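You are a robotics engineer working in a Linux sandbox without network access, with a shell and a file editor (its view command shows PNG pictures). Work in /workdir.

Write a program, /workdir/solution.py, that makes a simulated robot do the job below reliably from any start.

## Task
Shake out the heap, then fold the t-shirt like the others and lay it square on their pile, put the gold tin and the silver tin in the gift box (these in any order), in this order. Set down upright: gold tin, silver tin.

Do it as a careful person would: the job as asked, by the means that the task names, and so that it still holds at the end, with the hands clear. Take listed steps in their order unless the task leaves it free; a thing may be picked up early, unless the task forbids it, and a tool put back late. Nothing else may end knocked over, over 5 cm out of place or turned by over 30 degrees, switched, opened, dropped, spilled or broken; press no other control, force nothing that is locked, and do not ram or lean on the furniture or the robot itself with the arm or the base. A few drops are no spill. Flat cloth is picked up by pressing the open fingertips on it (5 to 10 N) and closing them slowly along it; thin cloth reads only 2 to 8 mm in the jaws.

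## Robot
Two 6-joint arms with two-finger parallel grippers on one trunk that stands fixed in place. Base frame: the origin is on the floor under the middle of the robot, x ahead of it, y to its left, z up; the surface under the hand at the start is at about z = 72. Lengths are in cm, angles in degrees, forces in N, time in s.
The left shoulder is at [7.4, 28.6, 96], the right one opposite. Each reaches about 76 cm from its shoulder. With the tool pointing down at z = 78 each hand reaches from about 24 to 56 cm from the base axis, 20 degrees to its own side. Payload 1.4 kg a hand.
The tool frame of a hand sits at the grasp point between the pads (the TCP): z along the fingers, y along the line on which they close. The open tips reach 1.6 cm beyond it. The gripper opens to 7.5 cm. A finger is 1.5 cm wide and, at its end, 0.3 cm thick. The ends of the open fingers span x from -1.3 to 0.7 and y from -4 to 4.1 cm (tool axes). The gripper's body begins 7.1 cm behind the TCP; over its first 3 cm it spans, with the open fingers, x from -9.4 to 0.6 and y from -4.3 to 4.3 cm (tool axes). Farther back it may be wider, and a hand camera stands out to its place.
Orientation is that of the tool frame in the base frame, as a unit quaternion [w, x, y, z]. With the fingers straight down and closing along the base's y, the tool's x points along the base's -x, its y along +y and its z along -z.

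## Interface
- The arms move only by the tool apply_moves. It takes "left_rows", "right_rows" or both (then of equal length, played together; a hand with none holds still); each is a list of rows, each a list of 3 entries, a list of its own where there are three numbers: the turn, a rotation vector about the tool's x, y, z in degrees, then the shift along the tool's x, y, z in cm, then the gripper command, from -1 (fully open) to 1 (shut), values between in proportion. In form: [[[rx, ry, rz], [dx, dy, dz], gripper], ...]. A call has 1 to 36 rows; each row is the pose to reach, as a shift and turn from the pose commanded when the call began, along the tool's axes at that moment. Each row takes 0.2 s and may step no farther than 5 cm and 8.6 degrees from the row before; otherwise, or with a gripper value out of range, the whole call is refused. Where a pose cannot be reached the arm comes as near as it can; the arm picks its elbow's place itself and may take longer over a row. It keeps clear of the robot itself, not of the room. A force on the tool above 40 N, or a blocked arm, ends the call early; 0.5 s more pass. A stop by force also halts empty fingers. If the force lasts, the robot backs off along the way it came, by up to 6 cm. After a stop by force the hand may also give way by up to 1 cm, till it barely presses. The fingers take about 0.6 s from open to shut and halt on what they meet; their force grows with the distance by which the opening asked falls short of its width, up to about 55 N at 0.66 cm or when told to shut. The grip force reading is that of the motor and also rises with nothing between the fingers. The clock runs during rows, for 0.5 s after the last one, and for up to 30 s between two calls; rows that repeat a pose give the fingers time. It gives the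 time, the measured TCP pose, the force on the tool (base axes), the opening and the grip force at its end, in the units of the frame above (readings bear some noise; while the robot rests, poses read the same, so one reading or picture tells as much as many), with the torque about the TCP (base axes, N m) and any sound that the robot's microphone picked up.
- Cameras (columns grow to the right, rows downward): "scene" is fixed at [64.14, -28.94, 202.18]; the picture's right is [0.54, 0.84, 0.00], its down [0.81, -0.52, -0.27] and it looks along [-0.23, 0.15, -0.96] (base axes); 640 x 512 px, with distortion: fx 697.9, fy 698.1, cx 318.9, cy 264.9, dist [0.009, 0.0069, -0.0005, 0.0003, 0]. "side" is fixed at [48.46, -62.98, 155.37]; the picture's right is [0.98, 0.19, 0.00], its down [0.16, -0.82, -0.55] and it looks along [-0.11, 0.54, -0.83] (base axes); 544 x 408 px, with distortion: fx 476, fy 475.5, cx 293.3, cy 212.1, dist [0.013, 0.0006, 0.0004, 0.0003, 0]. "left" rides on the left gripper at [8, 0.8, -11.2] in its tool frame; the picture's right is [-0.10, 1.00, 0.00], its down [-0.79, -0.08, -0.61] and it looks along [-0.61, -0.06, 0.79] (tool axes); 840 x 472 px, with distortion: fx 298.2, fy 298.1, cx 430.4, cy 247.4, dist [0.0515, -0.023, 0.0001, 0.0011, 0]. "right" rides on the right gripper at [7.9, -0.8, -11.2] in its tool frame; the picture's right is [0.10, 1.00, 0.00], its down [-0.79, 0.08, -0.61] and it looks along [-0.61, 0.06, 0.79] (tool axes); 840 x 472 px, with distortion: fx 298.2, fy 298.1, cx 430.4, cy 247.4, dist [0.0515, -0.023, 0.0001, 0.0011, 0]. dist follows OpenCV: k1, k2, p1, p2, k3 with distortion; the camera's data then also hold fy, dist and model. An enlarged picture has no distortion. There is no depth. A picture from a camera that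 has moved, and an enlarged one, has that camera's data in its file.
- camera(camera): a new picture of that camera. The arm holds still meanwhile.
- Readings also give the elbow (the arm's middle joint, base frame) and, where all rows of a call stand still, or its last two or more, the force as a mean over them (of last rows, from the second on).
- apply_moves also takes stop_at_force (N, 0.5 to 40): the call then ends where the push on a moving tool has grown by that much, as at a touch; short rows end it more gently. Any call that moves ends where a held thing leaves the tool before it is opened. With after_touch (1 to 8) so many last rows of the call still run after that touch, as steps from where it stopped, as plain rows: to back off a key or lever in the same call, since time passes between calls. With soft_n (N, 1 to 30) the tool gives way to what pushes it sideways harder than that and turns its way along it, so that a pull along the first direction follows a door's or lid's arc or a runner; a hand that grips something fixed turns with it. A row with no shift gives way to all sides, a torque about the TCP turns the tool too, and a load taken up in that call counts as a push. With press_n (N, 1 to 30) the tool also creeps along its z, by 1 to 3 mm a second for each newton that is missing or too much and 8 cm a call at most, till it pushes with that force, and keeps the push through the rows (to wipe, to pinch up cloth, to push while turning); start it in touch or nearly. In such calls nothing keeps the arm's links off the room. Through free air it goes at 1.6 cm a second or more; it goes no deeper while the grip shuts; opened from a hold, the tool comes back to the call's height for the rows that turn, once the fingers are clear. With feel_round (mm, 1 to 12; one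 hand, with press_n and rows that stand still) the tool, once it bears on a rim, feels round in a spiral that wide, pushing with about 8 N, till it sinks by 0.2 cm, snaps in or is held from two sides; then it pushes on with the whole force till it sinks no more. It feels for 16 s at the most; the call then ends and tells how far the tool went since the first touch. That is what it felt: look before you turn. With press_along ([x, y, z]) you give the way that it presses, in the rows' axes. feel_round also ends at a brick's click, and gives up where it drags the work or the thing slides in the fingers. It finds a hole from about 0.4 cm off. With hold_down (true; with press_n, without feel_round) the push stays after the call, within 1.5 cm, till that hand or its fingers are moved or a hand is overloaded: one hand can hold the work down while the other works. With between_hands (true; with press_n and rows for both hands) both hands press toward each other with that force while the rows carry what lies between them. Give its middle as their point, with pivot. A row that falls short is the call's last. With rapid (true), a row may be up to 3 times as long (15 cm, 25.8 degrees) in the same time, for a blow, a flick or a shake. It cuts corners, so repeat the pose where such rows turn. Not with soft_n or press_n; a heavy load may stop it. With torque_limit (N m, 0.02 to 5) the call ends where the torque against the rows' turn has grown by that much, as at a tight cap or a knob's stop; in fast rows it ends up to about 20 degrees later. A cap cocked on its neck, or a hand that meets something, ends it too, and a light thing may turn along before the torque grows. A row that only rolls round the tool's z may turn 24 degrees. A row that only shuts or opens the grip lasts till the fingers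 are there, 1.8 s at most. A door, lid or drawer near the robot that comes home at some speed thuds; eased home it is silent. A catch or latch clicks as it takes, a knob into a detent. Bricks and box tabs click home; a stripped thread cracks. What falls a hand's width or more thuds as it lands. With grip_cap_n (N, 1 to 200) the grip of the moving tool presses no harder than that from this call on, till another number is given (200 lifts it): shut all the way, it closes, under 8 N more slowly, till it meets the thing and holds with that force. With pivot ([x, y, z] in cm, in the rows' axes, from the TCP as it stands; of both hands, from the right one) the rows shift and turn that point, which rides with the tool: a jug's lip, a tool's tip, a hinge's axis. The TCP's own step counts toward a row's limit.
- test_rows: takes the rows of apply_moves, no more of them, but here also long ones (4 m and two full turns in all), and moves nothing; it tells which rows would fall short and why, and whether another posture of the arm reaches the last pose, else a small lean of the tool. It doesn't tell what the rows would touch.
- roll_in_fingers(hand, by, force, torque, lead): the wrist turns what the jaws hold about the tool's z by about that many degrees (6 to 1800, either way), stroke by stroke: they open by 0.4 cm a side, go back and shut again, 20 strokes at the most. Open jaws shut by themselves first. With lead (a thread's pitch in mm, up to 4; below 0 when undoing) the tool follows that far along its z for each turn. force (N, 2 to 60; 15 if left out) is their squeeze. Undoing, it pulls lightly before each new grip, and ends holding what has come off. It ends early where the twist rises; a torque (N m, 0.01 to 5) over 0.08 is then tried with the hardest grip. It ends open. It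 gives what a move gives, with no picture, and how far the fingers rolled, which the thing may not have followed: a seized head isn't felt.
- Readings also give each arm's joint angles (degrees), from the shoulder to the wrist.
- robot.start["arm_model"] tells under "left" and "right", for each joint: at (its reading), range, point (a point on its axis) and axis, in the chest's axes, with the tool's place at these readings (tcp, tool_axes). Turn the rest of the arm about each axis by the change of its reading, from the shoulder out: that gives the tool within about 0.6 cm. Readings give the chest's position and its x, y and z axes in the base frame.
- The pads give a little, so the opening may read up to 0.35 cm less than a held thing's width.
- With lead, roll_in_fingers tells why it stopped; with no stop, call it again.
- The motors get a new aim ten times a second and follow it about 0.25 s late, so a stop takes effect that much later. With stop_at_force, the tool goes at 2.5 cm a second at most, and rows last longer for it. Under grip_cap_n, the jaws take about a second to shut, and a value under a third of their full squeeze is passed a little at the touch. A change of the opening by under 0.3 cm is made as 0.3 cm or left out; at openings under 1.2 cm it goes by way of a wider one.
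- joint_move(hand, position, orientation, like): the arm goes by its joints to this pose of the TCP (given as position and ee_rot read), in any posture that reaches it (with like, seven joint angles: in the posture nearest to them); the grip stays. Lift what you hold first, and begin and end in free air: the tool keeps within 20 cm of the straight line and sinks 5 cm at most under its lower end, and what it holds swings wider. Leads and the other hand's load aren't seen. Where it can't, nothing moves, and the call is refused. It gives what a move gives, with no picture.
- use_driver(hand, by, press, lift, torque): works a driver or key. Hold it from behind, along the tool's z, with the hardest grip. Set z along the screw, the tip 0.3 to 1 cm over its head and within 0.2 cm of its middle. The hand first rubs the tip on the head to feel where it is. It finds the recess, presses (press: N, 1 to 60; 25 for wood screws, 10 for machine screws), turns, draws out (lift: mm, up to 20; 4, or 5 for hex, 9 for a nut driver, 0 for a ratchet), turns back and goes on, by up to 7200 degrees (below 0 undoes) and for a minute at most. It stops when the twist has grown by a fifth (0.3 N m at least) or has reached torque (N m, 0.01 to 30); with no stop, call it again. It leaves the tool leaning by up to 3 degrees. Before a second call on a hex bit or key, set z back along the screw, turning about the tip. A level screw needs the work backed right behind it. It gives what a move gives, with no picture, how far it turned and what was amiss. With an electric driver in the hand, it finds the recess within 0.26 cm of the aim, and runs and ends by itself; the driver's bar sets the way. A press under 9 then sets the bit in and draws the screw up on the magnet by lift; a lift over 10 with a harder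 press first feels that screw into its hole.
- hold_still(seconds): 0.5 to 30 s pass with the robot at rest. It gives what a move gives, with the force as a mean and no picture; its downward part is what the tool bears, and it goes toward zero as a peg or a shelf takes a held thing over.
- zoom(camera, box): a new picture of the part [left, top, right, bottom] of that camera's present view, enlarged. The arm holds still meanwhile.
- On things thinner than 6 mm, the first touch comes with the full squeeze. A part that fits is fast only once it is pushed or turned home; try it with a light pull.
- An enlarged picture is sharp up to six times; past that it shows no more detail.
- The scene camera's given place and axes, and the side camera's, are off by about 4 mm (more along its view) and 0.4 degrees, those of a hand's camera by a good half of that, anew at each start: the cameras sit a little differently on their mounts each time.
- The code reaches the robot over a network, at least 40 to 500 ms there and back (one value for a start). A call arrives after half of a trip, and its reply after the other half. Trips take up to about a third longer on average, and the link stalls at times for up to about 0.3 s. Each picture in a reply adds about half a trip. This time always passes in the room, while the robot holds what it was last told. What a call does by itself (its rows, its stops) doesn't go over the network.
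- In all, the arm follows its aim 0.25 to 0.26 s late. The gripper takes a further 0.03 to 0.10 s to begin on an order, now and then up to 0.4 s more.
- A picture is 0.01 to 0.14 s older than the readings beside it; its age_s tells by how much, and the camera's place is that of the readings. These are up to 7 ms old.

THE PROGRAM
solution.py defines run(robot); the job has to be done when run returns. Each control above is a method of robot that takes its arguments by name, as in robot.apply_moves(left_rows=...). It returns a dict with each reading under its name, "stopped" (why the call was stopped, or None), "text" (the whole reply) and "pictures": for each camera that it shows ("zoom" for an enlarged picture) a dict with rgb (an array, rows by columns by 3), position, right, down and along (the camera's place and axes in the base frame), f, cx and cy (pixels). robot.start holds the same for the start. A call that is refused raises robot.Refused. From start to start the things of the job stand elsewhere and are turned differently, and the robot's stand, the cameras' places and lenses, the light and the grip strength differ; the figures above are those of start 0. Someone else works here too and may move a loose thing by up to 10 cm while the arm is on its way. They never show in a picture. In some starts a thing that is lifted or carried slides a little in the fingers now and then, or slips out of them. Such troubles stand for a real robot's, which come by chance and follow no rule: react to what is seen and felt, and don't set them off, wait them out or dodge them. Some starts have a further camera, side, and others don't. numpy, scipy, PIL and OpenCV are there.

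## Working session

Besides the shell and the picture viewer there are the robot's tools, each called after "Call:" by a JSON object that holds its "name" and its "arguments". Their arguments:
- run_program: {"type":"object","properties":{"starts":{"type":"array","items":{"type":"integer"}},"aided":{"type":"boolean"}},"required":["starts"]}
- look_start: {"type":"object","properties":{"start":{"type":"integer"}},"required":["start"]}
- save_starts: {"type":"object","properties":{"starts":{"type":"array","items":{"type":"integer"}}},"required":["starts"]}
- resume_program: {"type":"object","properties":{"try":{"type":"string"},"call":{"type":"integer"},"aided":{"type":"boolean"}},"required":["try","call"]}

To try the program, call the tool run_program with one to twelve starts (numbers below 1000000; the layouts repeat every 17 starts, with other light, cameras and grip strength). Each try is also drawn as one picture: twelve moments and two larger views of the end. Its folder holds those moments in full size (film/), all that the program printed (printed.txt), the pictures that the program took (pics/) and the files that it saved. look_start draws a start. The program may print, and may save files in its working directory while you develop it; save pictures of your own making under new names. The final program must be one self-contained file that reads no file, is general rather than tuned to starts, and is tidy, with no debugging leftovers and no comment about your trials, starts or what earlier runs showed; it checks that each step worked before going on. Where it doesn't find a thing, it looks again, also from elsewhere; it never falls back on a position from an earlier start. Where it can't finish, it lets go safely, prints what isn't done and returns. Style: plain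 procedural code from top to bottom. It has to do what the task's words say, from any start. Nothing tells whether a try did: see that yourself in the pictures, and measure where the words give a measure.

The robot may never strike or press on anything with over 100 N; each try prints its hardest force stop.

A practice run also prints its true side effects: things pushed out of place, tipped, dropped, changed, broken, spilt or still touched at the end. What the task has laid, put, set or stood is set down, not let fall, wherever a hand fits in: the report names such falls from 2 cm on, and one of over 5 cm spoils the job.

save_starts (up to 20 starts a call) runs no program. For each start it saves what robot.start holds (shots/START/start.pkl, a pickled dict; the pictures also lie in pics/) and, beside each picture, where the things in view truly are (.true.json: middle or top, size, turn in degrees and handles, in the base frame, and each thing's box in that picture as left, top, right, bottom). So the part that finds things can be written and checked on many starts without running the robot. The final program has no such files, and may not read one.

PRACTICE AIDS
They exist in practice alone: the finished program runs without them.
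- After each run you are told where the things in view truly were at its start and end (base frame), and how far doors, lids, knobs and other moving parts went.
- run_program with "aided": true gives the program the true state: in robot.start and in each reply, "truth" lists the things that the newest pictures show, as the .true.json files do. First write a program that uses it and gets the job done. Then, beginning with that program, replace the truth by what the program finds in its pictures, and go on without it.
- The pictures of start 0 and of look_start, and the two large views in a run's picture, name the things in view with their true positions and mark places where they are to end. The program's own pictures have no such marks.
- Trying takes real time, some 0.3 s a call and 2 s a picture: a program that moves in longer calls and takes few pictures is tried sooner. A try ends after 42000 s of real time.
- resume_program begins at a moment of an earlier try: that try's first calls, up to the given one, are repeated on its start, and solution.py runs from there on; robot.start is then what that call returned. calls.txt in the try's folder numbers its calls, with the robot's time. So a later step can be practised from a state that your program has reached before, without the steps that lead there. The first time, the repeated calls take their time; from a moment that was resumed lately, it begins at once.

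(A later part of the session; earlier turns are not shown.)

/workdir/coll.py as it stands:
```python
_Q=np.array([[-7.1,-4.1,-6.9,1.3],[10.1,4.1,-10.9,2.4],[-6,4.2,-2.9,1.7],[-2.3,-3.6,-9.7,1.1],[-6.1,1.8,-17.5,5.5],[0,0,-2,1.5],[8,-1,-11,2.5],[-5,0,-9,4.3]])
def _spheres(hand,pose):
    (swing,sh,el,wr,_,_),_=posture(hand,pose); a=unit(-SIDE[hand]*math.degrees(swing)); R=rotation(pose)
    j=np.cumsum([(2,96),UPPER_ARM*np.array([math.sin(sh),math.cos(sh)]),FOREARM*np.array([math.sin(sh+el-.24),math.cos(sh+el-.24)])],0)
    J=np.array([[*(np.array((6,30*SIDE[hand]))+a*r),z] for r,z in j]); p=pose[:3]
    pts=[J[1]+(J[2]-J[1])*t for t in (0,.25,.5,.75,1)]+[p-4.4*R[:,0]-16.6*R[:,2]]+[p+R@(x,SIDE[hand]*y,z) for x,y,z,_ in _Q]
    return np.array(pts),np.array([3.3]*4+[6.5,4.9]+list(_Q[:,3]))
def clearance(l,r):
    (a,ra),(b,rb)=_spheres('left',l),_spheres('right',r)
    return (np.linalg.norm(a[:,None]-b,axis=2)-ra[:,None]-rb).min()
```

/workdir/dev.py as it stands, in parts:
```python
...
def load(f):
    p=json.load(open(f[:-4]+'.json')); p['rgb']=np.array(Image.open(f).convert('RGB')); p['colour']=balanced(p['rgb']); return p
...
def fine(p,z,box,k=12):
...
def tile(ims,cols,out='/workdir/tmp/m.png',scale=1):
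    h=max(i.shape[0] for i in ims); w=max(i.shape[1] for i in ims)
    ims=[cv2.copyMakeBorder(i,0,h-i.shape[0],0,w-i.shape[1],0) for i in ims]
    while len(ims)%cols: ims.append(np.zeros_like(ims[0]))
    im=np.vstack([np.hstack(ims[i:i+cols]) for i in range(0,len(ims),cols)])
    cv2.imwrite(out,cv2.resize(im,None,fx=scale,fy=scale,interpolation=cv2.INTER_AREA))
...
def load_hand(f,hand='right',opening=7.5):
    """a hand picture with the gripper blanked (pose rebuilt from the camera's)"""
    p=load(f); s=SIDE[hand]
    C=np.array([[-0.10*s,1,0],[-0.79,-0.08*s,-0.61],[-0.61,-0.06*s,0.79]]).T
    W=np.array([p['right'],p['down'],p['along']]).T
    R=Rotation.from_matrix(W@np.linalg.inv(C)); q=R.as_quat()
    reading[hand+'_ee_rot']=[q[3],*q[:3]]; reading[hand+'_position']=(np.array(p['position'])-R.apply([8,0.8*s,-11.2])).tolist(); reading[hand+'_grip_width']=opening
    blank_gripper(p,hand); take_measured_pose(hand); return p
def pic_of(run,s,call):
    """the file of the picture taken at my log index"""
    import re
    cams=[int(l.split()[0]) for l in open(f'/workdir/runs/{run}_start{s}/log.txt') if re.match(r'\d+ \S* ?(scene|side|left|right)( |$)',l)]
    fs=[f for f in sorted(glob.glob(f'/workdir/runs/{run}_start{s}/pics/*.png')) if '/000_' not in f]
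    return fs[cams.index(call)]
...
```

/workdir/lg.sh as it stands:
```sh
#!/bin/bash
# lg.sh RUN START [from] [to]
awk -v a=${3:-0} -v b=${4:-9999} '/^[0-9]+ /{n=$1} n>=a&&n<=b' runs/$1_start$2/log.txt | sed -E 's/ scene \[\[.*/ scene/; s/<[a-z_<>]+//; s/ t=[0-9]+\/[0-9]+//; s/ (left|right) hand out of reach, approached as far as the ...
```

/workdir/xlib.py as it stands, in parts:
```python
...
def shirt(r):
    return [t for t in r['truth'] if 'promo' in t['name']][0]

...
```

View /workdir/runs/054_start51/film.png

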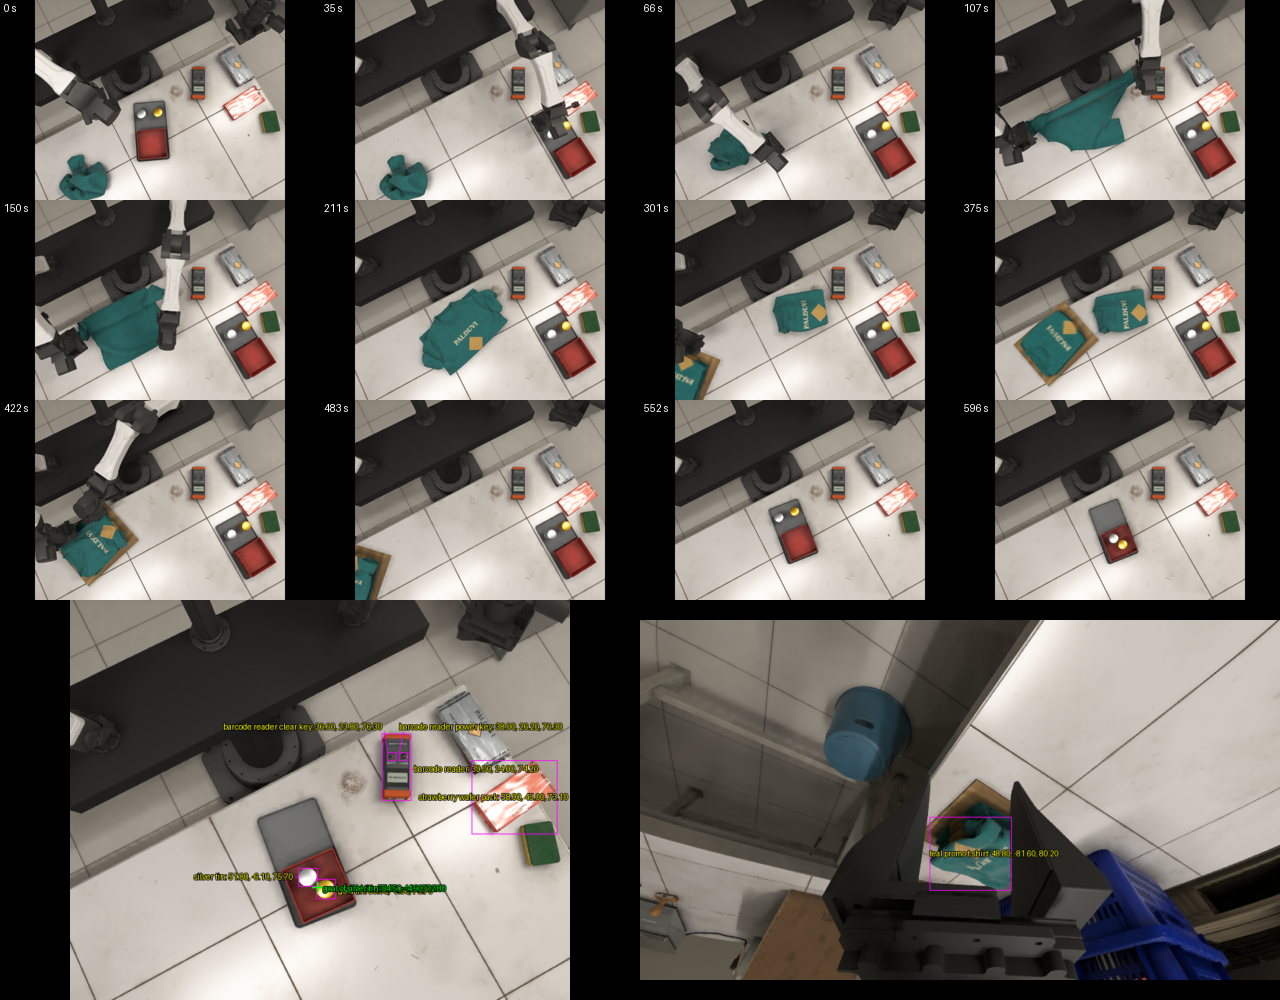

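```bash
cd /workdir && cat dv.py; cat dev.py | head -70; ls runs/054_start51 | head -30; ls runs/054_start51/pics | head -20
```

```text
"""dv.py RUN cols scale start:call ... [box] -> montage of dumps"""
import sys,glob,cv2,numpy as np
run,cols,sc=sys.argv[1],int(sys.argv[2]),float(sys.argv[3]); box=(22,72,-48,22); ims=[]
for a in sys.argv[4:]:
    if a.startswith('box'): box=eval(a[3:]); continue
    s,cs=a.split(':')
    for c in cs.split(','):
        fs=sorted(glob.glob(f'runs/{run}_start{s}/v_*_shirt.png')+glob.glob(f'runs/{run}_start{s}/v_*_laid.png'))
        num=lambda f:int(f.split('v_')[1][:3])
        if '-' in c: lo,hi=map(int,c.split('-')); fs=[f for f in fs if lo<=num(f)<=hi]
        else: fs=[min(fs,key=lambda f:abs(num(f)-int(c)))]
        for f in fs:
            im=cv2.imread(f)[(95-box[1])*4:(95-box[0])*4,(45-box[3])*4:(45-box[2])*4]
            im=cv2.resize(im,None,fx=sc,fy=sc,interpolation=cv2.INTER_AREA if sc<1 else cv2.INTER_CUBIC)
            cv2.putText(im,f'{s}:{num(f)}',(2,12),0,0.45,(0,0,255),1); ims.append(im)
while len(ims)%cols: ims.append(ims[0]*0)
cv2.imwrite('tmp/m.png',np.vstack([np.hstack(ims[i:i+cols]) for i in range(0,len(ims),cols)]))
import os,json,glob,sys,pickle
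import numpy as np, cv2
from PIL import Image
for _f in sorted(glob.glob('/workdir/src/[a-e]_*.py')): exec(open(_f).read())
def log(*a): LOGS.append(a)
LOGS=[]
def dump(*a,**k): pass
def load(f):
    p=json.load(open(f[:-4]+'.json')); p['rgb']=np.array(Image.open(f).convert('RGB')); p['colour']=balanced(p['rgb']); return p
def truth(n,cam='*'):
    t=sum([(lambda j: j if isinstance(j,list) else j['things'])(json.load(open(f))) for f in glob.glob(f'/workdir/shots/{n}/pics/000_{cam}.true.json')],[])
    return {x['name']:x for x in t if 'centre' in x}
SHOTS=sorted(int(d) for d in os.listdir('/workdir/shots'))
def fine(p,z,box,k=12):
    X_,Y_=np.meshgrid(np.arange(box[1],box[0],-1/k),np.arange(box[3],box[2],-1/k),indexing='ij')
    px=project(p,np.dstack([X_,Y_,np.full_like(X_,z)]))
    im=cv2.remap(p['rgb'],np.nan_to_num(px,nan=-99).astype(np.float32),None,cv2.INTER_CUBIC)[:,:,::-1].copy()
    for x in range(int(np.ceil(box[0]/5))*5,box[1],5):
        r=int((box[1]-x)*k); im[min(r,len(im)-1),::4]=(0,0,255); cv2.putText(im,str(x),(0,r),0,0.4,(0,0,255))
    for y in range(int(np.ceil(box[2]/5))*5,box[3],5):
        c=min(int((box[3]-y)*k),im.shape[1]-1); im[::4,c]=(0,0,255); cv2.putText(im,str(y),(c,10),0,0.4,(0,0,255))
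    return im
def corners_of(c,a,size): return turned(np.array([(1,1),(1,-1),(-1,-1),(-1,1)])*np.array(size)/2,a)+c
def show(view,lines=(),masks=(),box=(20,80,-60,25),text='',points=()):
    im=np.clip(np.nan_to_num(view)*215,0,255).astype(np.uint8)[:,:,::-1].copy()
    px=lambda p:(int((p[1]+110)*PIXELS),int((p[0]+40)*PIXELS))
    for m,c in zip(masks,((0,255,255),(255,0,255),(0,128,255))):
        cv2.drawContours(im,cv2.findContours(m.astype(np.uint8),cv2.RETR_LIST,cv2.CHAIN_APPROX_NONE)[0],-1,c,1)
    for P in lines: cv2.polylines(im,[np.array([px(p) for p in P])],True,(0,0,255),1)
    for p in points:
        if p is not None: cv2.circle(im,px(p),3,(0,0,255),-1)
    a,b=px((box[0],box[2])),px((box[1],box[3]))
    im=im[a[1]:b[1],a[0]:b[0]][::-1,::-1].copy()
    cv2.putText(im,text,(2,12),0,0.42,(255,0,0),1); return im
def tile(ims,cols,out='/workdir/tmp/m.png',scale=1):
    h=max(i.shape[0] for i in ims); w=max(i.shape[1] for i in ims)
    ims=[cv2.copyMakeBorder(i,0,h-i.shape[0],0,w-i.shape[1],0) for i in ims]
    while len(ims)%cols: ims.append(np.zeros_like(ims[0]))
    im=np.vstack([np.hstack(ims[i:i+cols]) for i in range(0,len(ims),cols)])
    cv2.imwrite(out,cv2.resize(im,None,fx=scale,fy=scale,interpolation=cv2.INTER_AREA))
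exec(open('/workdir/coll.py').read())
def load_hand(f,hand='right',opening=7.5):
    """a hand picture with the gripper blanked (pose rebuilt from the camera's)"""
    p=load(f); s=SIDE[hand]
    C=np.array([[-0.10*s,1,0],[-0.79,-0.08*s,-0.61],[-0.61,-0.06*s,0.79]]).T
    W=np.array([p['right'],p['down'],p['along']]).T
    R=Rotation.from_matrix(W@np.linalg.inv(C)); q=R.as_quat()
    reading[hand+'_ee_rot']=[q[3],*q[:3]]; reading[hand+'_position']=(np.array(p['position'])-R.apply([8,0.8*s,-11.2])).tolist(); reading[hand+'_grip_width']=opening
    blank_gripper(p,hand); take_measured_pose(hand); return p
def pic_of(run,s,call):
    """the file of the picture taken at my log index"""
    import re
    cams=[int(l.split()[0]) for l in open(f'/workdir/runs/{run}_start{s}/log.txt') if re.match(r'\d+ \S* ?(scene|side|left|right)( |$)',l)]
    fs=[f for f in sorted(glob.glob(f'/workdir/runs/{run}_start{s}/pics/*.png')) if '/000_' not in f]
    return fs[cams.index(call)]
def state_of(run,s,call):
    f=max(x for x in glob.glob(f'/workdir/runs/{run}_start{s}/d_*.pkl') if int(x.split('d_')[-1][:3])<=call)
    d=pickle.load(open(f,'rb')); v=np.full((*MAP_X.shape,3),np.nan,np.float32); v[200:540,140:620]=d['view']
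    place.update(d['place']); aimed.update(d['aimed']); reading.update(d['reading'])
    place['free']=MAP_X>max(place['edge']+1,23)
    zone=(MAP_X>place['edge']-1)&(depth_in(MAP,*place['pile'][:2],BOARD_SIZE)<-1)
    return v,patches((cloth_colour(v)|badge(v))&zone,60)[0],d['truth']
START=0
calls.txt
d_008_survey.pkl
d_027_shirt.pkl
d_033_shirt.pkl
d_043_shirt.pkl
d_054_shirt.pkl
d_071_shirt.pkl
d_088_shirt.pkl
d_092_shirt.pkl
d_098_shirt.pkl
d_110_shirt.pkl
d_129_shirt.pkl
d_207_laid.pkl
d_208_shirt.pkl
d_222_laid.pkl
d_228_laid.pkl
d_235_laid.pkl
film
film.png
log.txt
pics
printed.txt
solution.py
v_008_survey.png
v_027_shirt.png
v_033_shirt.png
v_043_shirt.png
v_054_shirt.png
v_071_shirt.png
v_088_shirt.png
000_left.json
000_left.png
000_right.json
000_right.png
000_scene.json
000_scene.png
000_side.json
000_side.png
002_scene.json
002_scene.png
003_scene.json
003_scene.png
004_scene.json
004_scene.png
006_left.json
006_left.png
008_left.json
008_left.png
012_right.json
012_right.png
```

```bash
cd /workdir && python3 - <<'EOF'
from dev import *
ims=[]
for s in (51,55,63,52,58,62):
    f=glob.glob(f'runs/054_start{s}/v_*_survey.png')[0]
    im=cv2.imread(f)[:, :280].copy(); cv2.putText(im,str(s),(2,12),0,0.5,(0,0,255),1); ims.append(im)
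tile(ims,3,scale=1.5)
EOF
grep -n -E "^tray" runs/054_start*/log.txt
```

```text
runs/054_start51/log.txt:27:tray [[73.5, 29.0], 0.0, 0.59] [61.0, 29.0, 0.0]
runs/054_start51/log.txt:384:tray [[48.0, -4.5], -6.5, 0.69] [34.6, -3.2, -9.0]
runs/054_start52/log.txt:25:tray [[72.8, 30.8], -5.0, 0.54] [61.0, 33.5, 0.0]
runs/054_start53/log.txt:26:tray [[73.5, 27.2], -4.5, 0.47] [61.0, 29.0, 0.0]
runs/054_start56/log.txt:29:tray [[75.2, 29.8], -1.0, 0.4] [61.0, 32.0, 0.0]
runs/054_start56/log.txt:472:tray [[77.8, 29.8], -0.5, 0.41] [34.7, 7.7, 11.0]
runs/054_start56/log.txt:484:tray [[75.5, 29.8], -0.5, 0.36] [34.7, 7.7, 11.0]
runs/054_start56/log.txt:495:tray [[44.8, 12.8], 13.5, 0.64] [34.7, 7.7, 11.0]
runs/054_start56/log.txt:506:tray [[46.5, 10.0], 12.5, 0.66] [34.7, 7.7, 11.0]
runs/054_start58/log.txt:28:tray [[73.0, 20.0], 1.0, 0.56] [59.5, 18.5, 0.0]
runs/054_start62/log.txt:26:tray [[70.8, 11.8], -2.5, 0.56] [59.5, 14.0, 0.0]
runs/054_start62/log.txt:236:tray [[51.2, -8.8], -2.5, 0.67] [36.4, -9.5, 0.0]
```

View /workdir/tmp/m.png

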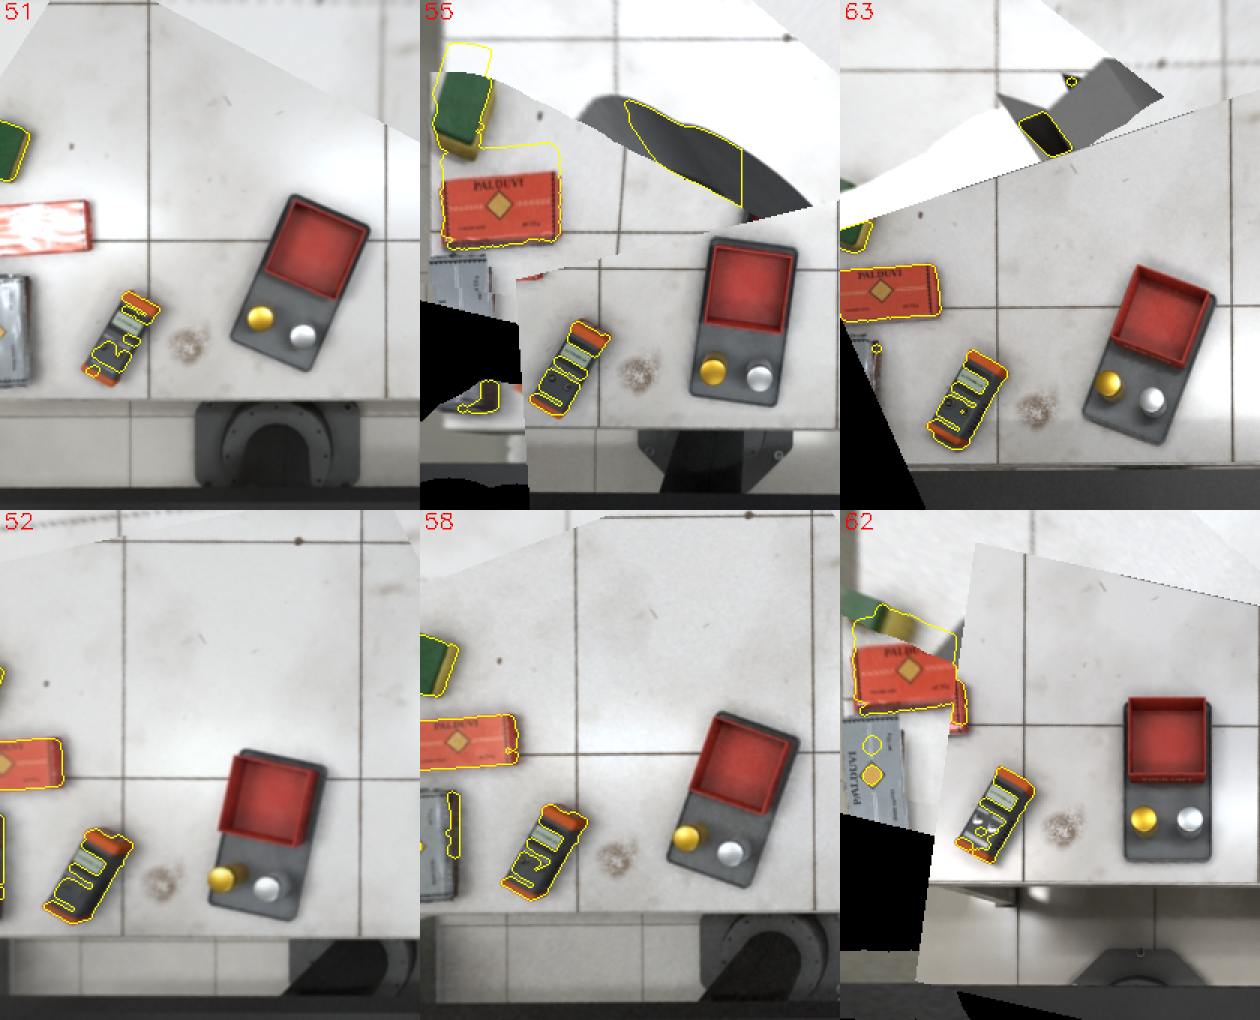

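```bash
cd /workdir && head -14 runs/054_start55/log.txt | cut -c1-200; ls runs/054_start55/pics/*.png | head -12; python3 - <<'EOF'
from dev import *
ims=[]
for s in (55,63):
    fs=[f for f in sorted(glob.glob(f'runs/054_start{s}/pics/*.png')) if '/000_' not in f][:7]
    for f in fs:
        if 'left' in f:
            p=load_hand(f,'left'); im=np.uint8(np.clip(np.nan_to_num(p['colour'])*215,0,255))[:,:,::-1].copy(); im[np.isnan(p['colour'][...,0])]=(255,0,0); ims.append(cv2.resize(im,(560,315)))
        if 'side' in f: ims.append(cv2.resize(cv2.imread(f),(420,315)))
tile(ims,3)
EOF
```

```text
1 park<survey t=3/2 l 26.0,42.0,100.0,31,6,0 e-0.3,-0.2,-0.3 1° F-2,-1,-0 w7.49 | r 22.0,-54.0,100.0,-56,8,0 e-0.3,0.6,-0.1 1° F-0,1,-0 w7.49
2 locate_tray<survey scene [[55, -44, 72], [50, -48, 72], [38, -45, 72], [46, -42, 72]] neck [47.3, -44.0, 79.7] open 0.17
3 survey<attempt scene [[55, -44, 72], [50, -48, 72], [38, -45, 72], [46, -42, 72]] neck [47.3, -44.0, 79.7] open 0.17
4 survey<attempt scene [[55, -44, 72], [50, -48, 72], [38, -45, 72], [46, -42, 72]] neck [47.3, -44.0, 79.7] open 0.17
5 survey<attempt side
6 look_at<survey t=7/8 l 32.0,28.9,112.0,-2,34,0 e0.1,0.2,-0.3 2° F-0,0,-0 w7.49
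7 look_at<survey left
8 look_at<survey t=9/10 l 31.8,26.6,108.0,-8,26,0 e0.3,0.0,1.2 2° F0,1,0 w7.49
9 look_at<survey left
10 park<survey t=11/13 l 26.0,42.0,100.0,31,6,0 e-0.1,0.0,-0.2 1° F0,-1,0 w7.49
11 look_at<locate_pile t=13/14 r 30.5,-54.5,101.0,-45,20,0 e-0.4,-0.2,0.1 1° F-2,2,-2 w7.49
12 look_at<locate_pile right
13 look_at<locate_pile t=15/19 r 35.8,-64.4,101.0,-49,20,0 e0.7,-0.1,0.6 1° F-2,2,-2 w7.49
14 look_at<locate_pile right
runs/054_start55/pics/000_left.png
runs/054_start55/pics/000_right.png
runs/054_start55/pics/000_scene.png
runs/054_start55/pics/000_side.png
runs/054_start55/pics/002_scene.png
runs/054_start55/pics/003_scene.png
runs/054_start55/pics/004_scene.png
runs/054_start55/pics/005_side.png
runs/054_start55/pics/007_left.png
runs/054_start55/pics/009_left.png
runs/054_start55/pics/013_right.png
runs/054_start55/pics/015_right.png
```

View /workdir/tmp/m.png

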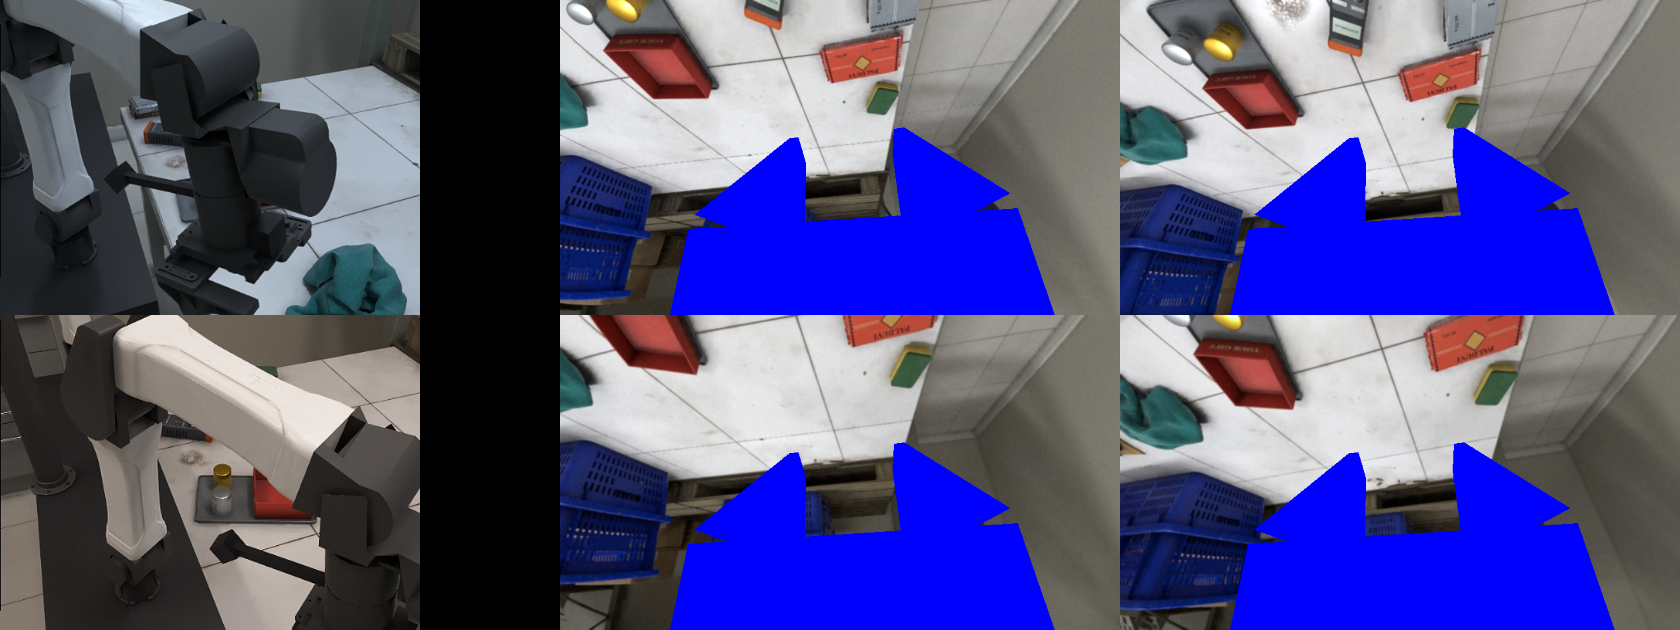

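```bash
cd /workdir && W=150 ./lg.sh 054 56 355 449 | sed -E 's/\[\[.*open.*//' | cut -c1-150
```

```text
355 drag_board right
stroke -6.71 [6.9, -7.0] [[51.4, -66.5], 13.27] -1.62 -2.31 73.67
356 drag_board r 36.6,-75.6,76.3,-37,35,-40 e0.9,0.2,-0.8 2° F1,-2,1 w0.00
357 drag_board r 37.5,-75.3,88.5,-37,35,-40 e-1.2,0.2,-1.3 1° F-2,1,0 w0.00
358 slide_board r 34.1,-64.7,88.0,-51,2,0 e0.1,-0.2,1.6 1° F-2,2,-1 w7.51
359 slide_board right
board [[50.2, -65.5], 9.59] [[51.8, -66.5], 9.09] 6.18
360 park r 22.0,-54.0,100.0,-56,8,0 e0.6,-0.0,-0.4 1° F0,-1,0 w7.51
361 slide_tray l 61.6,30.0,81.3,-1,14,-90 e0.9,0.0,1.8 2° F-1,0,1 w7.51
362 slide_tray left
363 slide_tray l 61.6,30.0,76.8,-1,14,-90 e0.3,0.0,-0.4 2° F2,-1,0 w2.96
364 slide_tray l 61.6,30.0,74.8,-1,14,-90 e-0.4,0.0,-0.8 1° F1,-1,1 w0.00
365 let_go l 61.2,30.0,74.3,-1,14,-90 e0.8,0.0,0.2 3° F0,0,0 w2.99
366 let_go l 62.0,30.1,84.5,-1,14,-90 e-1.4,0.1,-1.1 1° F1,0,0 w2.99
367 park l 26.0,42.0,100.0,31,6,0 e0.4,0.2,0.5 2° F0,1,0 w2.99
368 locate_tray scene
369 look_at l 56.0,29.9,101.0,-0,30,0 e-0.7,-0.1,0.7 1° F-3,1,-1 w7.45
370 look_at left
371 park l 26.0,42.0,100.0,31,6,0 e0.8,-0.0,-0.7 2° F0,0,0 w7.45
tray [[77.8, 29.8], -0.5, 0.41] [34.7, 7.7, 11.0]
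372 slide_tray l 63.9,29.9,81.2,-0,20,-90 e0.1,-0.2,1.7 2° F-3,1,0 w7.45
373 slide_tray left
374 slide_tray l 63.9,29.9,76.7,-0,20,-90 e1.0,-0.0,1.2 4° F-1,2,3 w2.99
375 slide_tray l 63.9,29.9,74.7,-0,20,-90 e1.1,1.7,-0.1 7° F1,3,6 w0.00
376 let_go l 65.0,31.6,74.9,-0,20,-90 e-0.1,-0.2,-0.4 6° F2,1,2 w2.99
377 let_go l 64.8,31.3,84.5,-0,22,-90 e-1.5,-1.1,-3.2 6° F-1,-0,-0 w2.99
378 park l 26.0,42.0,100.0,31,6,0 e0.4,0.6,0.1 2° F1,0,0 w2.99
379 locate_tray scene
380 look_at l 56.0,31.0,101.0,1,30,0 e-1.1,-0.4,1.0 1° F-3,0,-2 w7.51
381 look_at left
382 park l 26.0,42.0,100.0,31,6,0 e1.4,0.0,-1.1 1° F0,0,0 w7.51
tray [[75.5, 29.8], -0.5, 0.36] [34.7, 7.7, 11.0]
383 slide_tray l 61.8,29.9,81.3,-0,14,-90 e-0.4,-0.1,1.8 1° F0,0,-1 w7.51
384 slide_tray left
385 slide_tray l 59.5,30.0,76.8,0,8,-90 e0.5,-0.0,0.1 2° F-4,1,1 w3.03
386 slide_tray l 59.5,30.0,74.8,0,8,-90 e-0.0,-0.1,-0.9 1° F3,1,-0 w0.34
387 slide_tray l 32.2,7.8,74.9,11,-0,-90 e-0.1,0.3,-0.9 1° F1,0,0 w0.24
388 slide_tray l 32.2,7.8,74.9,11,-0,-90 e-0.6,0.3,-0.6 1° F0,0,-3 w0.24
389 let_go l 31.6,8.2,74.6,11,-0,-90 e0.3,-0.3,0.6 1° F-1,-1,-1 w3.06
390 let_go l 31.9,7.9,85.3,11,-0,-90 e-0.2,0.2,0.2 1° F-1,2,0 w3.06
391 park l 26.0,42.0,100.0,31,6,0 e-0.2,-0.4,-0.2 1° F-0,-0,-1 w3.06
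392 locate_tray scene
tray [[44.8, 12.8], 13.5, 0.64] [34.7, 7.7, 11.0]
393 slide_tray l 31.8,9.6,81.3,14,-0,-90 e0.7,-0.3,1.2 2° F0,-0,-0 w7.45
394 slide_tray left
395 slide_tray l 31.0,8.3,76.8,13,-0,-90 e0.1,0.0,-0.3 2° F0,0,1 w3.03
396 slide_tray l 31.0,8.3,74.8,13,-0,-90 e0.3,0.1,-0.8 3° F2,-0,-0 w0.27
397 slide_tray l 33.9,6.3,74.9,11,-0,-90 e-1.0,0.0,0.2 2° F-0,2,-2 w0.24
398 slide_tray l 33.9,6.3,74.9,11,-0,-90 e-0.5,-0.1,-0.0 1° F-2,-0,-2 w0.24
399 let_go l 33.5,6.2,75.2,11,-0,-90 e0.5,0.0,-0.1 1° F0,1,-0 w3.06
400 let_go l 33.9,6.2,85.1,11,-0,-90 e0.0,0.2,-0.2 1° F1,-0,-0 w3.06
401 park l 26.0,42.0,100.0,31,6,0 e-0.2,0.2,0.0 1° F0,0,-0 w3.06
402 locate_tray scene
tray [[46.5, 10.0], 12.5, 0.66] [34.7, 7.7, 11.0]
403 locate_tin scene
tin gold 0.76
tin silver 0.37
404 reaches test_rows
405 put_tin_in_box l 38.8,12.5,82.2,-28,20,0 e0.9,-0.3,1.4 2° F-0,-0,2 w7.51
406 put_tin_in_box left
tin gold 0.57
407 put_tin_in_box l 38.2,11.5,77.2,-28,20,0 e0.2,-0.1,-0.1 2° F0,-0,1 w6.80
408 put_tin_in_box l 38.4,11.4,77.1,-28,20,0 e0.1,0.0,-0.0 2° F-1,-0,2 w4.01
409 put_tin_in_box l 55.2,10.2,84.1,-22,20,0 e-0.9,0.0,0.2 2° F-5,1,-1 w4.01
410 put_tin_in_box left
411 put_tin_in_box l 54.9,9.4,83.6,-22,20,0 e0.3,0.2,0.0 2° F-1,1,-1 w4.01
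412 put_tin_in_box l 54.3,9.7,76.6,-22,18,0 e0.8,-0.3,0.9 3° F-2,1,2 w4.01
413 put_tin_in_box l 55.2,9.4,77.4,-22,18,0 e0.0,0.0,0.0 3° F-0,0,1 w5.41
414 put_tin_in_box l 55.2,9.4,85.4,-22,20,0 e-0.8,0.0,-1.8 2° F1,-2,0 w5.41
415 park l 26.0,42.0,100.0,31,6,0 e-0.2,0.2,-0.9 1° F1,1,-0 w5.41
416 locate_tin scene
tin gold 0.79
tin silver 0.37
417 locate_tin scene
tin silver 0.37
tin gold 0.8
418 reaches test_rows
419 put_tin_in_box l 44.9,6.4,82.2,9,6,0 e0.3,-0.3,2.1 2° F1,0,1 w7.31
420 put_tin_in_box left
tin silver 0.28
421 put_tin_in_box l 42.7,5.6,77.2,9,6,0 e0.3,-0.1,-0.2 2° F-0,1,1 w6.70
422 put_tin_in_box l 43.0,5.5,77.0,9,6,0 e-0.0,0.1,-0.1 2° F-1,0,1 w5.75
423 put_tin_in_box l 43.0,5.6,76.9,9,6,0 e0.1,-0.0,-0.1 2° F-1,0,2 w5.81
424 put_tin_in_box l 43.0,5.6,84.8,9,6,0 e-1.0,0.5,-1.7 1° F-1,1,-2 w5.81
425 park l 26.0,42.0,100.0,31,6,0 e0.1,-0.3,-0.3 0° F1,-1,-0 w5.81
426 locate_tin scene
tin silver 0.33
tin gold 0.79
427 reaches test_rows
428 put_tin_in_box l 41.8,23.6,82.2,-10,6,0 e0.6,0.1,1.8 2° F1,-0,0 w7.51
    TEXT  heard: thud, thud, thud, thud
429 put_tin_in_box left
tin silver 0.13
430 park l 26.0,42.0,100.0,31,6,0 e-0.6,0.3,-1.1 0° F-1,-1,-1 w7.51
431 locate_tin scene
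tin silver 0.33
tin gold 0.79
432 reaches test_rows
433 put_tin_in_box l 43.3,22.1,82.2,-12,6,0 e0.7,-0.3,1.6 2° F1,0,0 w7.51
434 put_tin_in_box left
tin silver 0.14
435 park l 26.0,42.0,100.0,31,6,0 e-0.5,0.1,-2.0 1° F0,-1,-1 w7.51
436 locate_tin scene
tin silver 0.34
tin gold 0.79
437 reaches test_rows
438 put_tin_in_box l 46.5,19.2,82.2,-75,6,0 e0.5,-0.1,2.1 2° F-0,0,1 w7.51
439 put_tin_in_box left
tin silver 0.28
440 put_tin_in_box l 47.0,22.4,77.2,-75,6,0 e0.1,-0.3,-0.0 2° F-1,-0,1 w6.70
441 put_tin_in_box l 47.1,22.1,77.2,-75,6,0 e-0.1,0.0,-0.1 2° F1,1,2 w0.00
442 put_tin_in_box l 47.1,22.1,77.1,-75,6,0 e-0.0,-0.0,0.0 2° F-0,-1,1 w5.44
443 put_tin_in_box l 47.1,22.1,85.1,-75,6,0 e-0.9,0.3,-1.6 0° F0,-0,-1 w5.44
444 park l 26.0,42.0,100.0,31,6,0 e0.3,-0.2,-0.2 2° F1,0,-1 w5.44
445 locate_tin scene
tin silver 0.33
tin gold 0.8
446 reaches test_rows
447 put_tin_in_box l 41.8,23.6,82.2,-10,6,0 e0.7,0.0,1.5 2° F-1,0,-0 w7.51
448 put_tin_in_box left
tin silver 0.15
449 park l 26.0,42.0,100.0,31,6,0 e-0.9,0.5,-1.6 1° F-0,-0,-1 w7.51
TROUBLE putting the silver tin in the gift box the silver tin did not get into the box
```

```bash
cd /workdir && python3 - <<'EOF'
from dev import *
ims=[]
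for c in (362,373,420):
    ims.append(cv2.resize(cv2.imread(pic_of('054',56,c)),(560,315)))
for c in (417,426):
    ims.append(fine(load(pic_of('054',56,c)),78.2,(28,62,-15,35),9))
ims.append(fine(load(pic_of('054',56,420)),78.2,(35,50,-3,15),20))
tile(ims,3)
EOF
```

```text
(no output)
```

View /workdir/tmp/m.png

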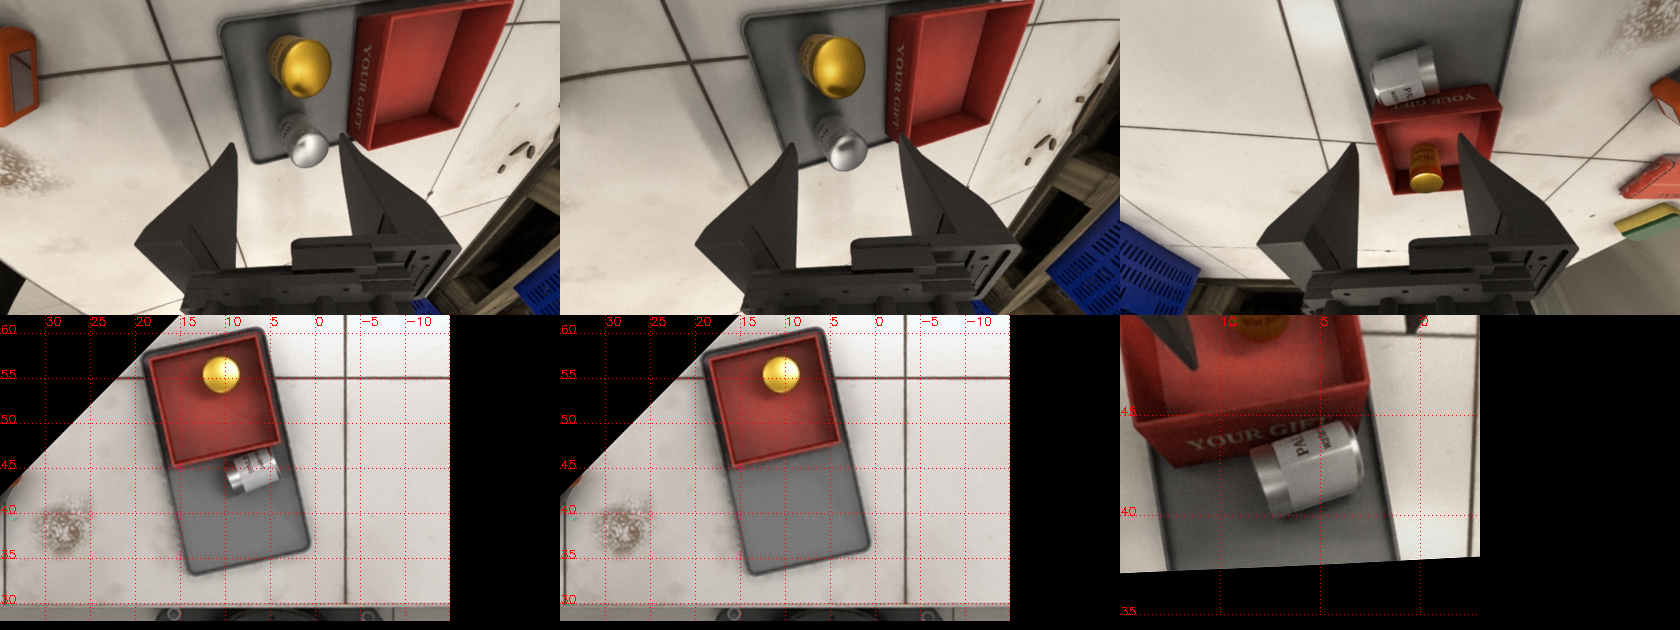

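```bash
cd /workdir && W=150 ./lg.sh 054 62 10 40 | sed -E 's/\[\[.*open.*//' | cut -c1-150; grep -n "pile\b" runs/054_start62/log.txt | head; python3 - <<'EOF'
from dev import *
ims=[]
import re
fs=[f for f in sorted(glob.glob('runs/054_start62/pics/*right.png')) if '/000_' not in f][:3]
for f in fs: ims.append(cv2.resize(cv2.imread(f),(560,315)))
for f in sorted(glob.glob('runs/054_start62/v_*shirt.png'))[:2]: ims.append(cv2.imread(f))
ims.append(cv2.resize(cv2.imread('runs/054_start62/pics/002_scene.png'),(420,336)))
tile(ims,3)
d=pickle.load(open(sorted(glob.glob('runs/054_start62/d_*shirt.pkl'))[0],'rb')); print({k:v for k,v in d['place'].items() if k!='things'})
EOF
```

```text
10 park l 26.0,42.0,100.0,31,6,0 e-0.1,-0.4,-0.0 1° F0,-0,1 w7.50
11 look_at r 30.5,-54.5,101.0,-45,20,0 e-0.2,0.1,0.0 1° F-1,2,-1 w7.50
12 look_at right
13 look_at r 38.7,-37.1,101.0,-12,20,0 e-0.2,-0.3,-0.0 0° F-0,0,-1 w7.50
14 look_at right
15 park r 22.0,-54.0,100.0,-56,8,0 e0.7,0.1,0.1 0° F-1,0,-0 w7.50
16 slide_tray l 36.1,-9.5,81.3,0,12,-90 e-0.3,-0.4,0.2 1° F1,-2,1 w7.50
17 slide_tray left
18 slide_tray l 35.4,-11.6,76.7,2,22,-90 e0.5,0.2,0.2 1° F1,2,1 w3.02
19 slide_tray l 35.4,-11.6,74.7,2,22,-90 e-0.1,0.0,-0.3 1° F0,0,1 w0.48
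20 slide_tray l 58.5,11.9,74.8,0,18,-90 e-1.0,-0.7,-0.4 2° F-2,-2,2 w0.38
21 slide_tray l 58.5,11.9,74.8,0,18,-90 e-0.3,0.1,-0.4 3° F-3,1,-1 w0.38
22 let_go l 58.2,12.0,74.8,0,18,-90 e1.1,0.3,0.5 1° F-3,1,1 w2.96
23 let_go l 59.3,12.3,85.3,0,20,-90 e0.0,0.3,-1.8 1° F-0,1,-1 w2.96
24 park l 26.0,42.0,100.0,31,6,0 e0.3,0.6,1.1 1° F1,1,0 w2.96
25 locate_tray scene
tray [[70.8, 11.8], -2.5, 0.56] [59.5, 14.0, 0.0]
26 see_shirt scene
27 take_heap r 58.5,-65.0,77.5,-34,42,0 e0.8,-1.2,2.6 3° F-2,1,2 w0.00
28 park l 26.0,42.0,100.0,31,6,0 e-0.2,-0.1,0.3 1° F-0,0,0 w2.96 | r 22.0,-54.0,100.0,-56,8,0 e-0.3,1.0,-2.9 0° F0,0,1 w0.00
29 see_shirt scene
30 pinch r 56.6,-66.4,78.5,-36,42,0 e-0.1,-0.7,2.0 2° F-2,1,2 w7.50
31 measure_misfit right
misfit right [57.5, -67.0] [0.8, -0.2] 21.27
32 pinch r 57.3,-66.6,76.7,-36,42,0 e1.5,-1.2,3.1 7° F-0,-0,5 w4.03
33 pinch r 57.3,-66.6,76.0,-36,42,0 e3.0,-1.3,3.1 16° F-0,-0,8 w0.00
34 let_go r 60.4,-67.9,79.4,-36,46,0 e-0.4,0.1,-0.1 15° F-0,-1,9 w2.98
35 let_go r 60.0,-67.7,89.3,-36,50,0 e-4.4,2.9,-8.9 0° F3,-2,-0 w3.00
36 pinch r 58.1,-64.9,78.5,-34,44,0 e0.0,-0.5,2.1 1° F-0,-0,0 w7.50
37 measure_misfit right
misfit right [59.0, -65.5] [2.0, -0.5] 45.23
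38 pinch r 60.1,-65.4,76.7,-34,44,0 e1.4,-0.9,3.2 6° F-1,2,3 w3.99
39 pinch r 60.1,-65.4,76.0,-34,44,0 e3.1,-1.2,3.3 15° F-1,1,8 w0.00
40 let_go r 63.2,-66.6,79.5,-34,50,0 e-0.6,-0.0,-0.2 14° F1,-1,7 w2.98
11:11 look_at<locate_pile t=15/16 r 30.5,-54.5,101.0,-45,20,0 e-0.2,0.1,0.0 1° F-1,2,-1 w7.50
12:12 look_at<locate_pile right
13:13 look_at<locate_pile t=18/21 r 38.7,-37.1,101.0,-12,20,0 e-0.2,-0.3,-0.0 0° F-0,0,-1 w7.50
14:14 look_at<locate_pile right
224:TROUBLE folding the shirt onto the pile the fingers did not catch the cloth
{'cameras': ['scene', 'right', 'left', 'side'], 'tray': (array([70.75, 11.75]), -2.5, 0.5627447962760925), 'tray home': array([36.45, -9.5 ,  0.  ]), 'slant': 0, 'edge': 33.0, 'pile': (array([ 59.75, -43.5 ]), -4.0), 'middle': np.float32(-17.0)}
```

View /workdir/tmp/m.png

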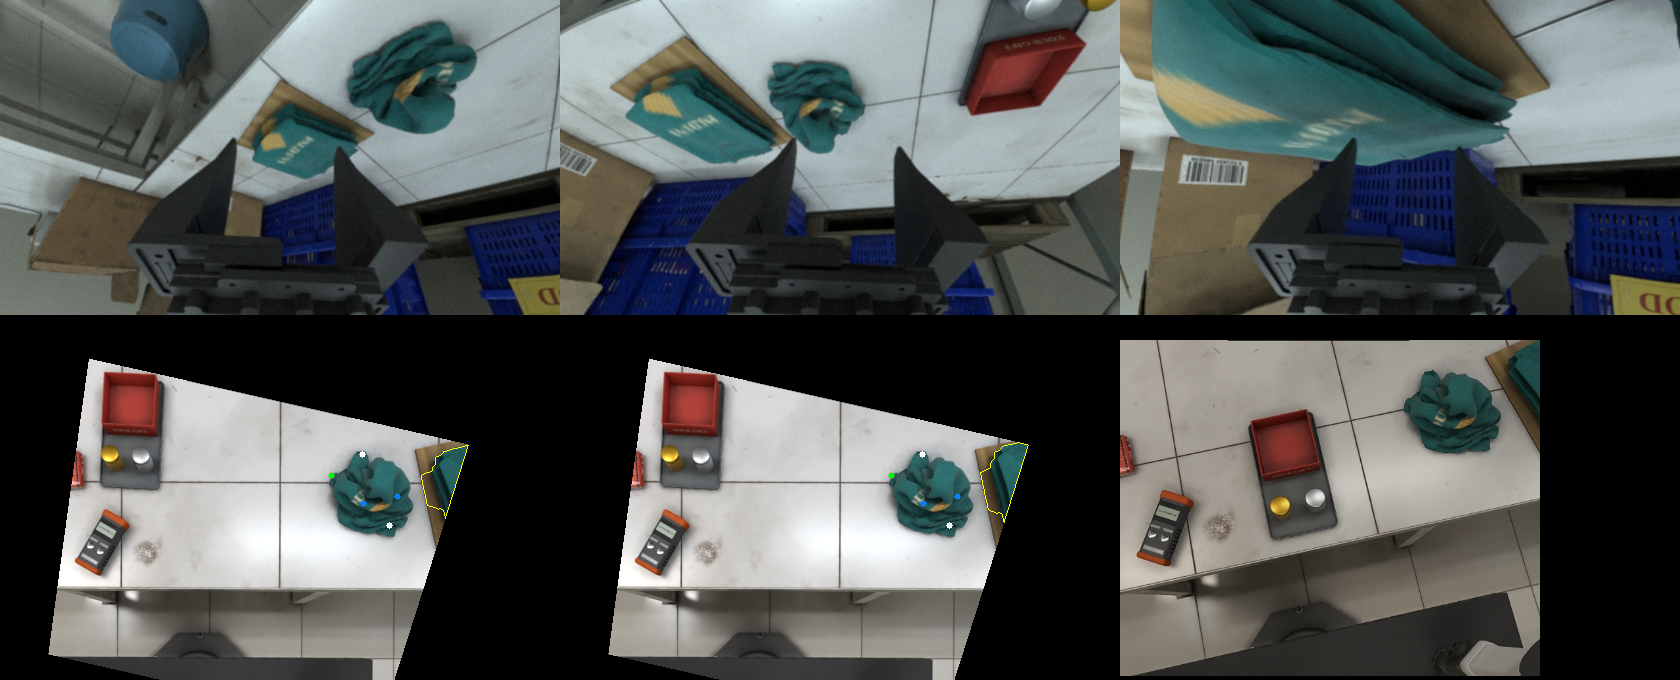

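```bash
cd /workdir && cat zm.py | head -20; python3 zm.py '054_start*' 7 240 'scene'
```

```text
"""zm.py RUNDIRGLOB cols size [filter] -> montage of zooms"""
import sys,glob,cv2,numpy as np,re
fs=sorted(glob.glob(f'runs/{sys.argv[1]}/z_*.png')); cols,S=int(sys.argv[2]),int(sys.argv[3])
if len(sys.argv)>4: fs=[f for f in fs if re.search(sys.argv[4],f)]
ims=[]
for f in fs:
    im=cv2.imread(f); k=S/max(im.shape[:2]); im=cv2.resize(im,None,fx=k,fy=k,interpolation=cv2.INTER_AREA)[:S,:S]
    im=(255*(im/255)**0.75).astype(np.uint8)
    im=im[:S*4//5]; im=cv2.copyMakeBorder(im,0,S*4//5-im.shape[0],0,S-im.shape[1],0); cv2.putText(im,f.split('start')[-1].replace('/z_',':')[:-4],(2,14),0,0.5,(0,0,255),1); ims.append(im)
while len(ims)%cols: ims.append(ims[0]*0)
cv2.imwrite('tmp/m.png',np.vstack([np.hstack(ims[i:i+cols]) for i in range(0,len(ims),cols)])); print(len(fs))
24
```

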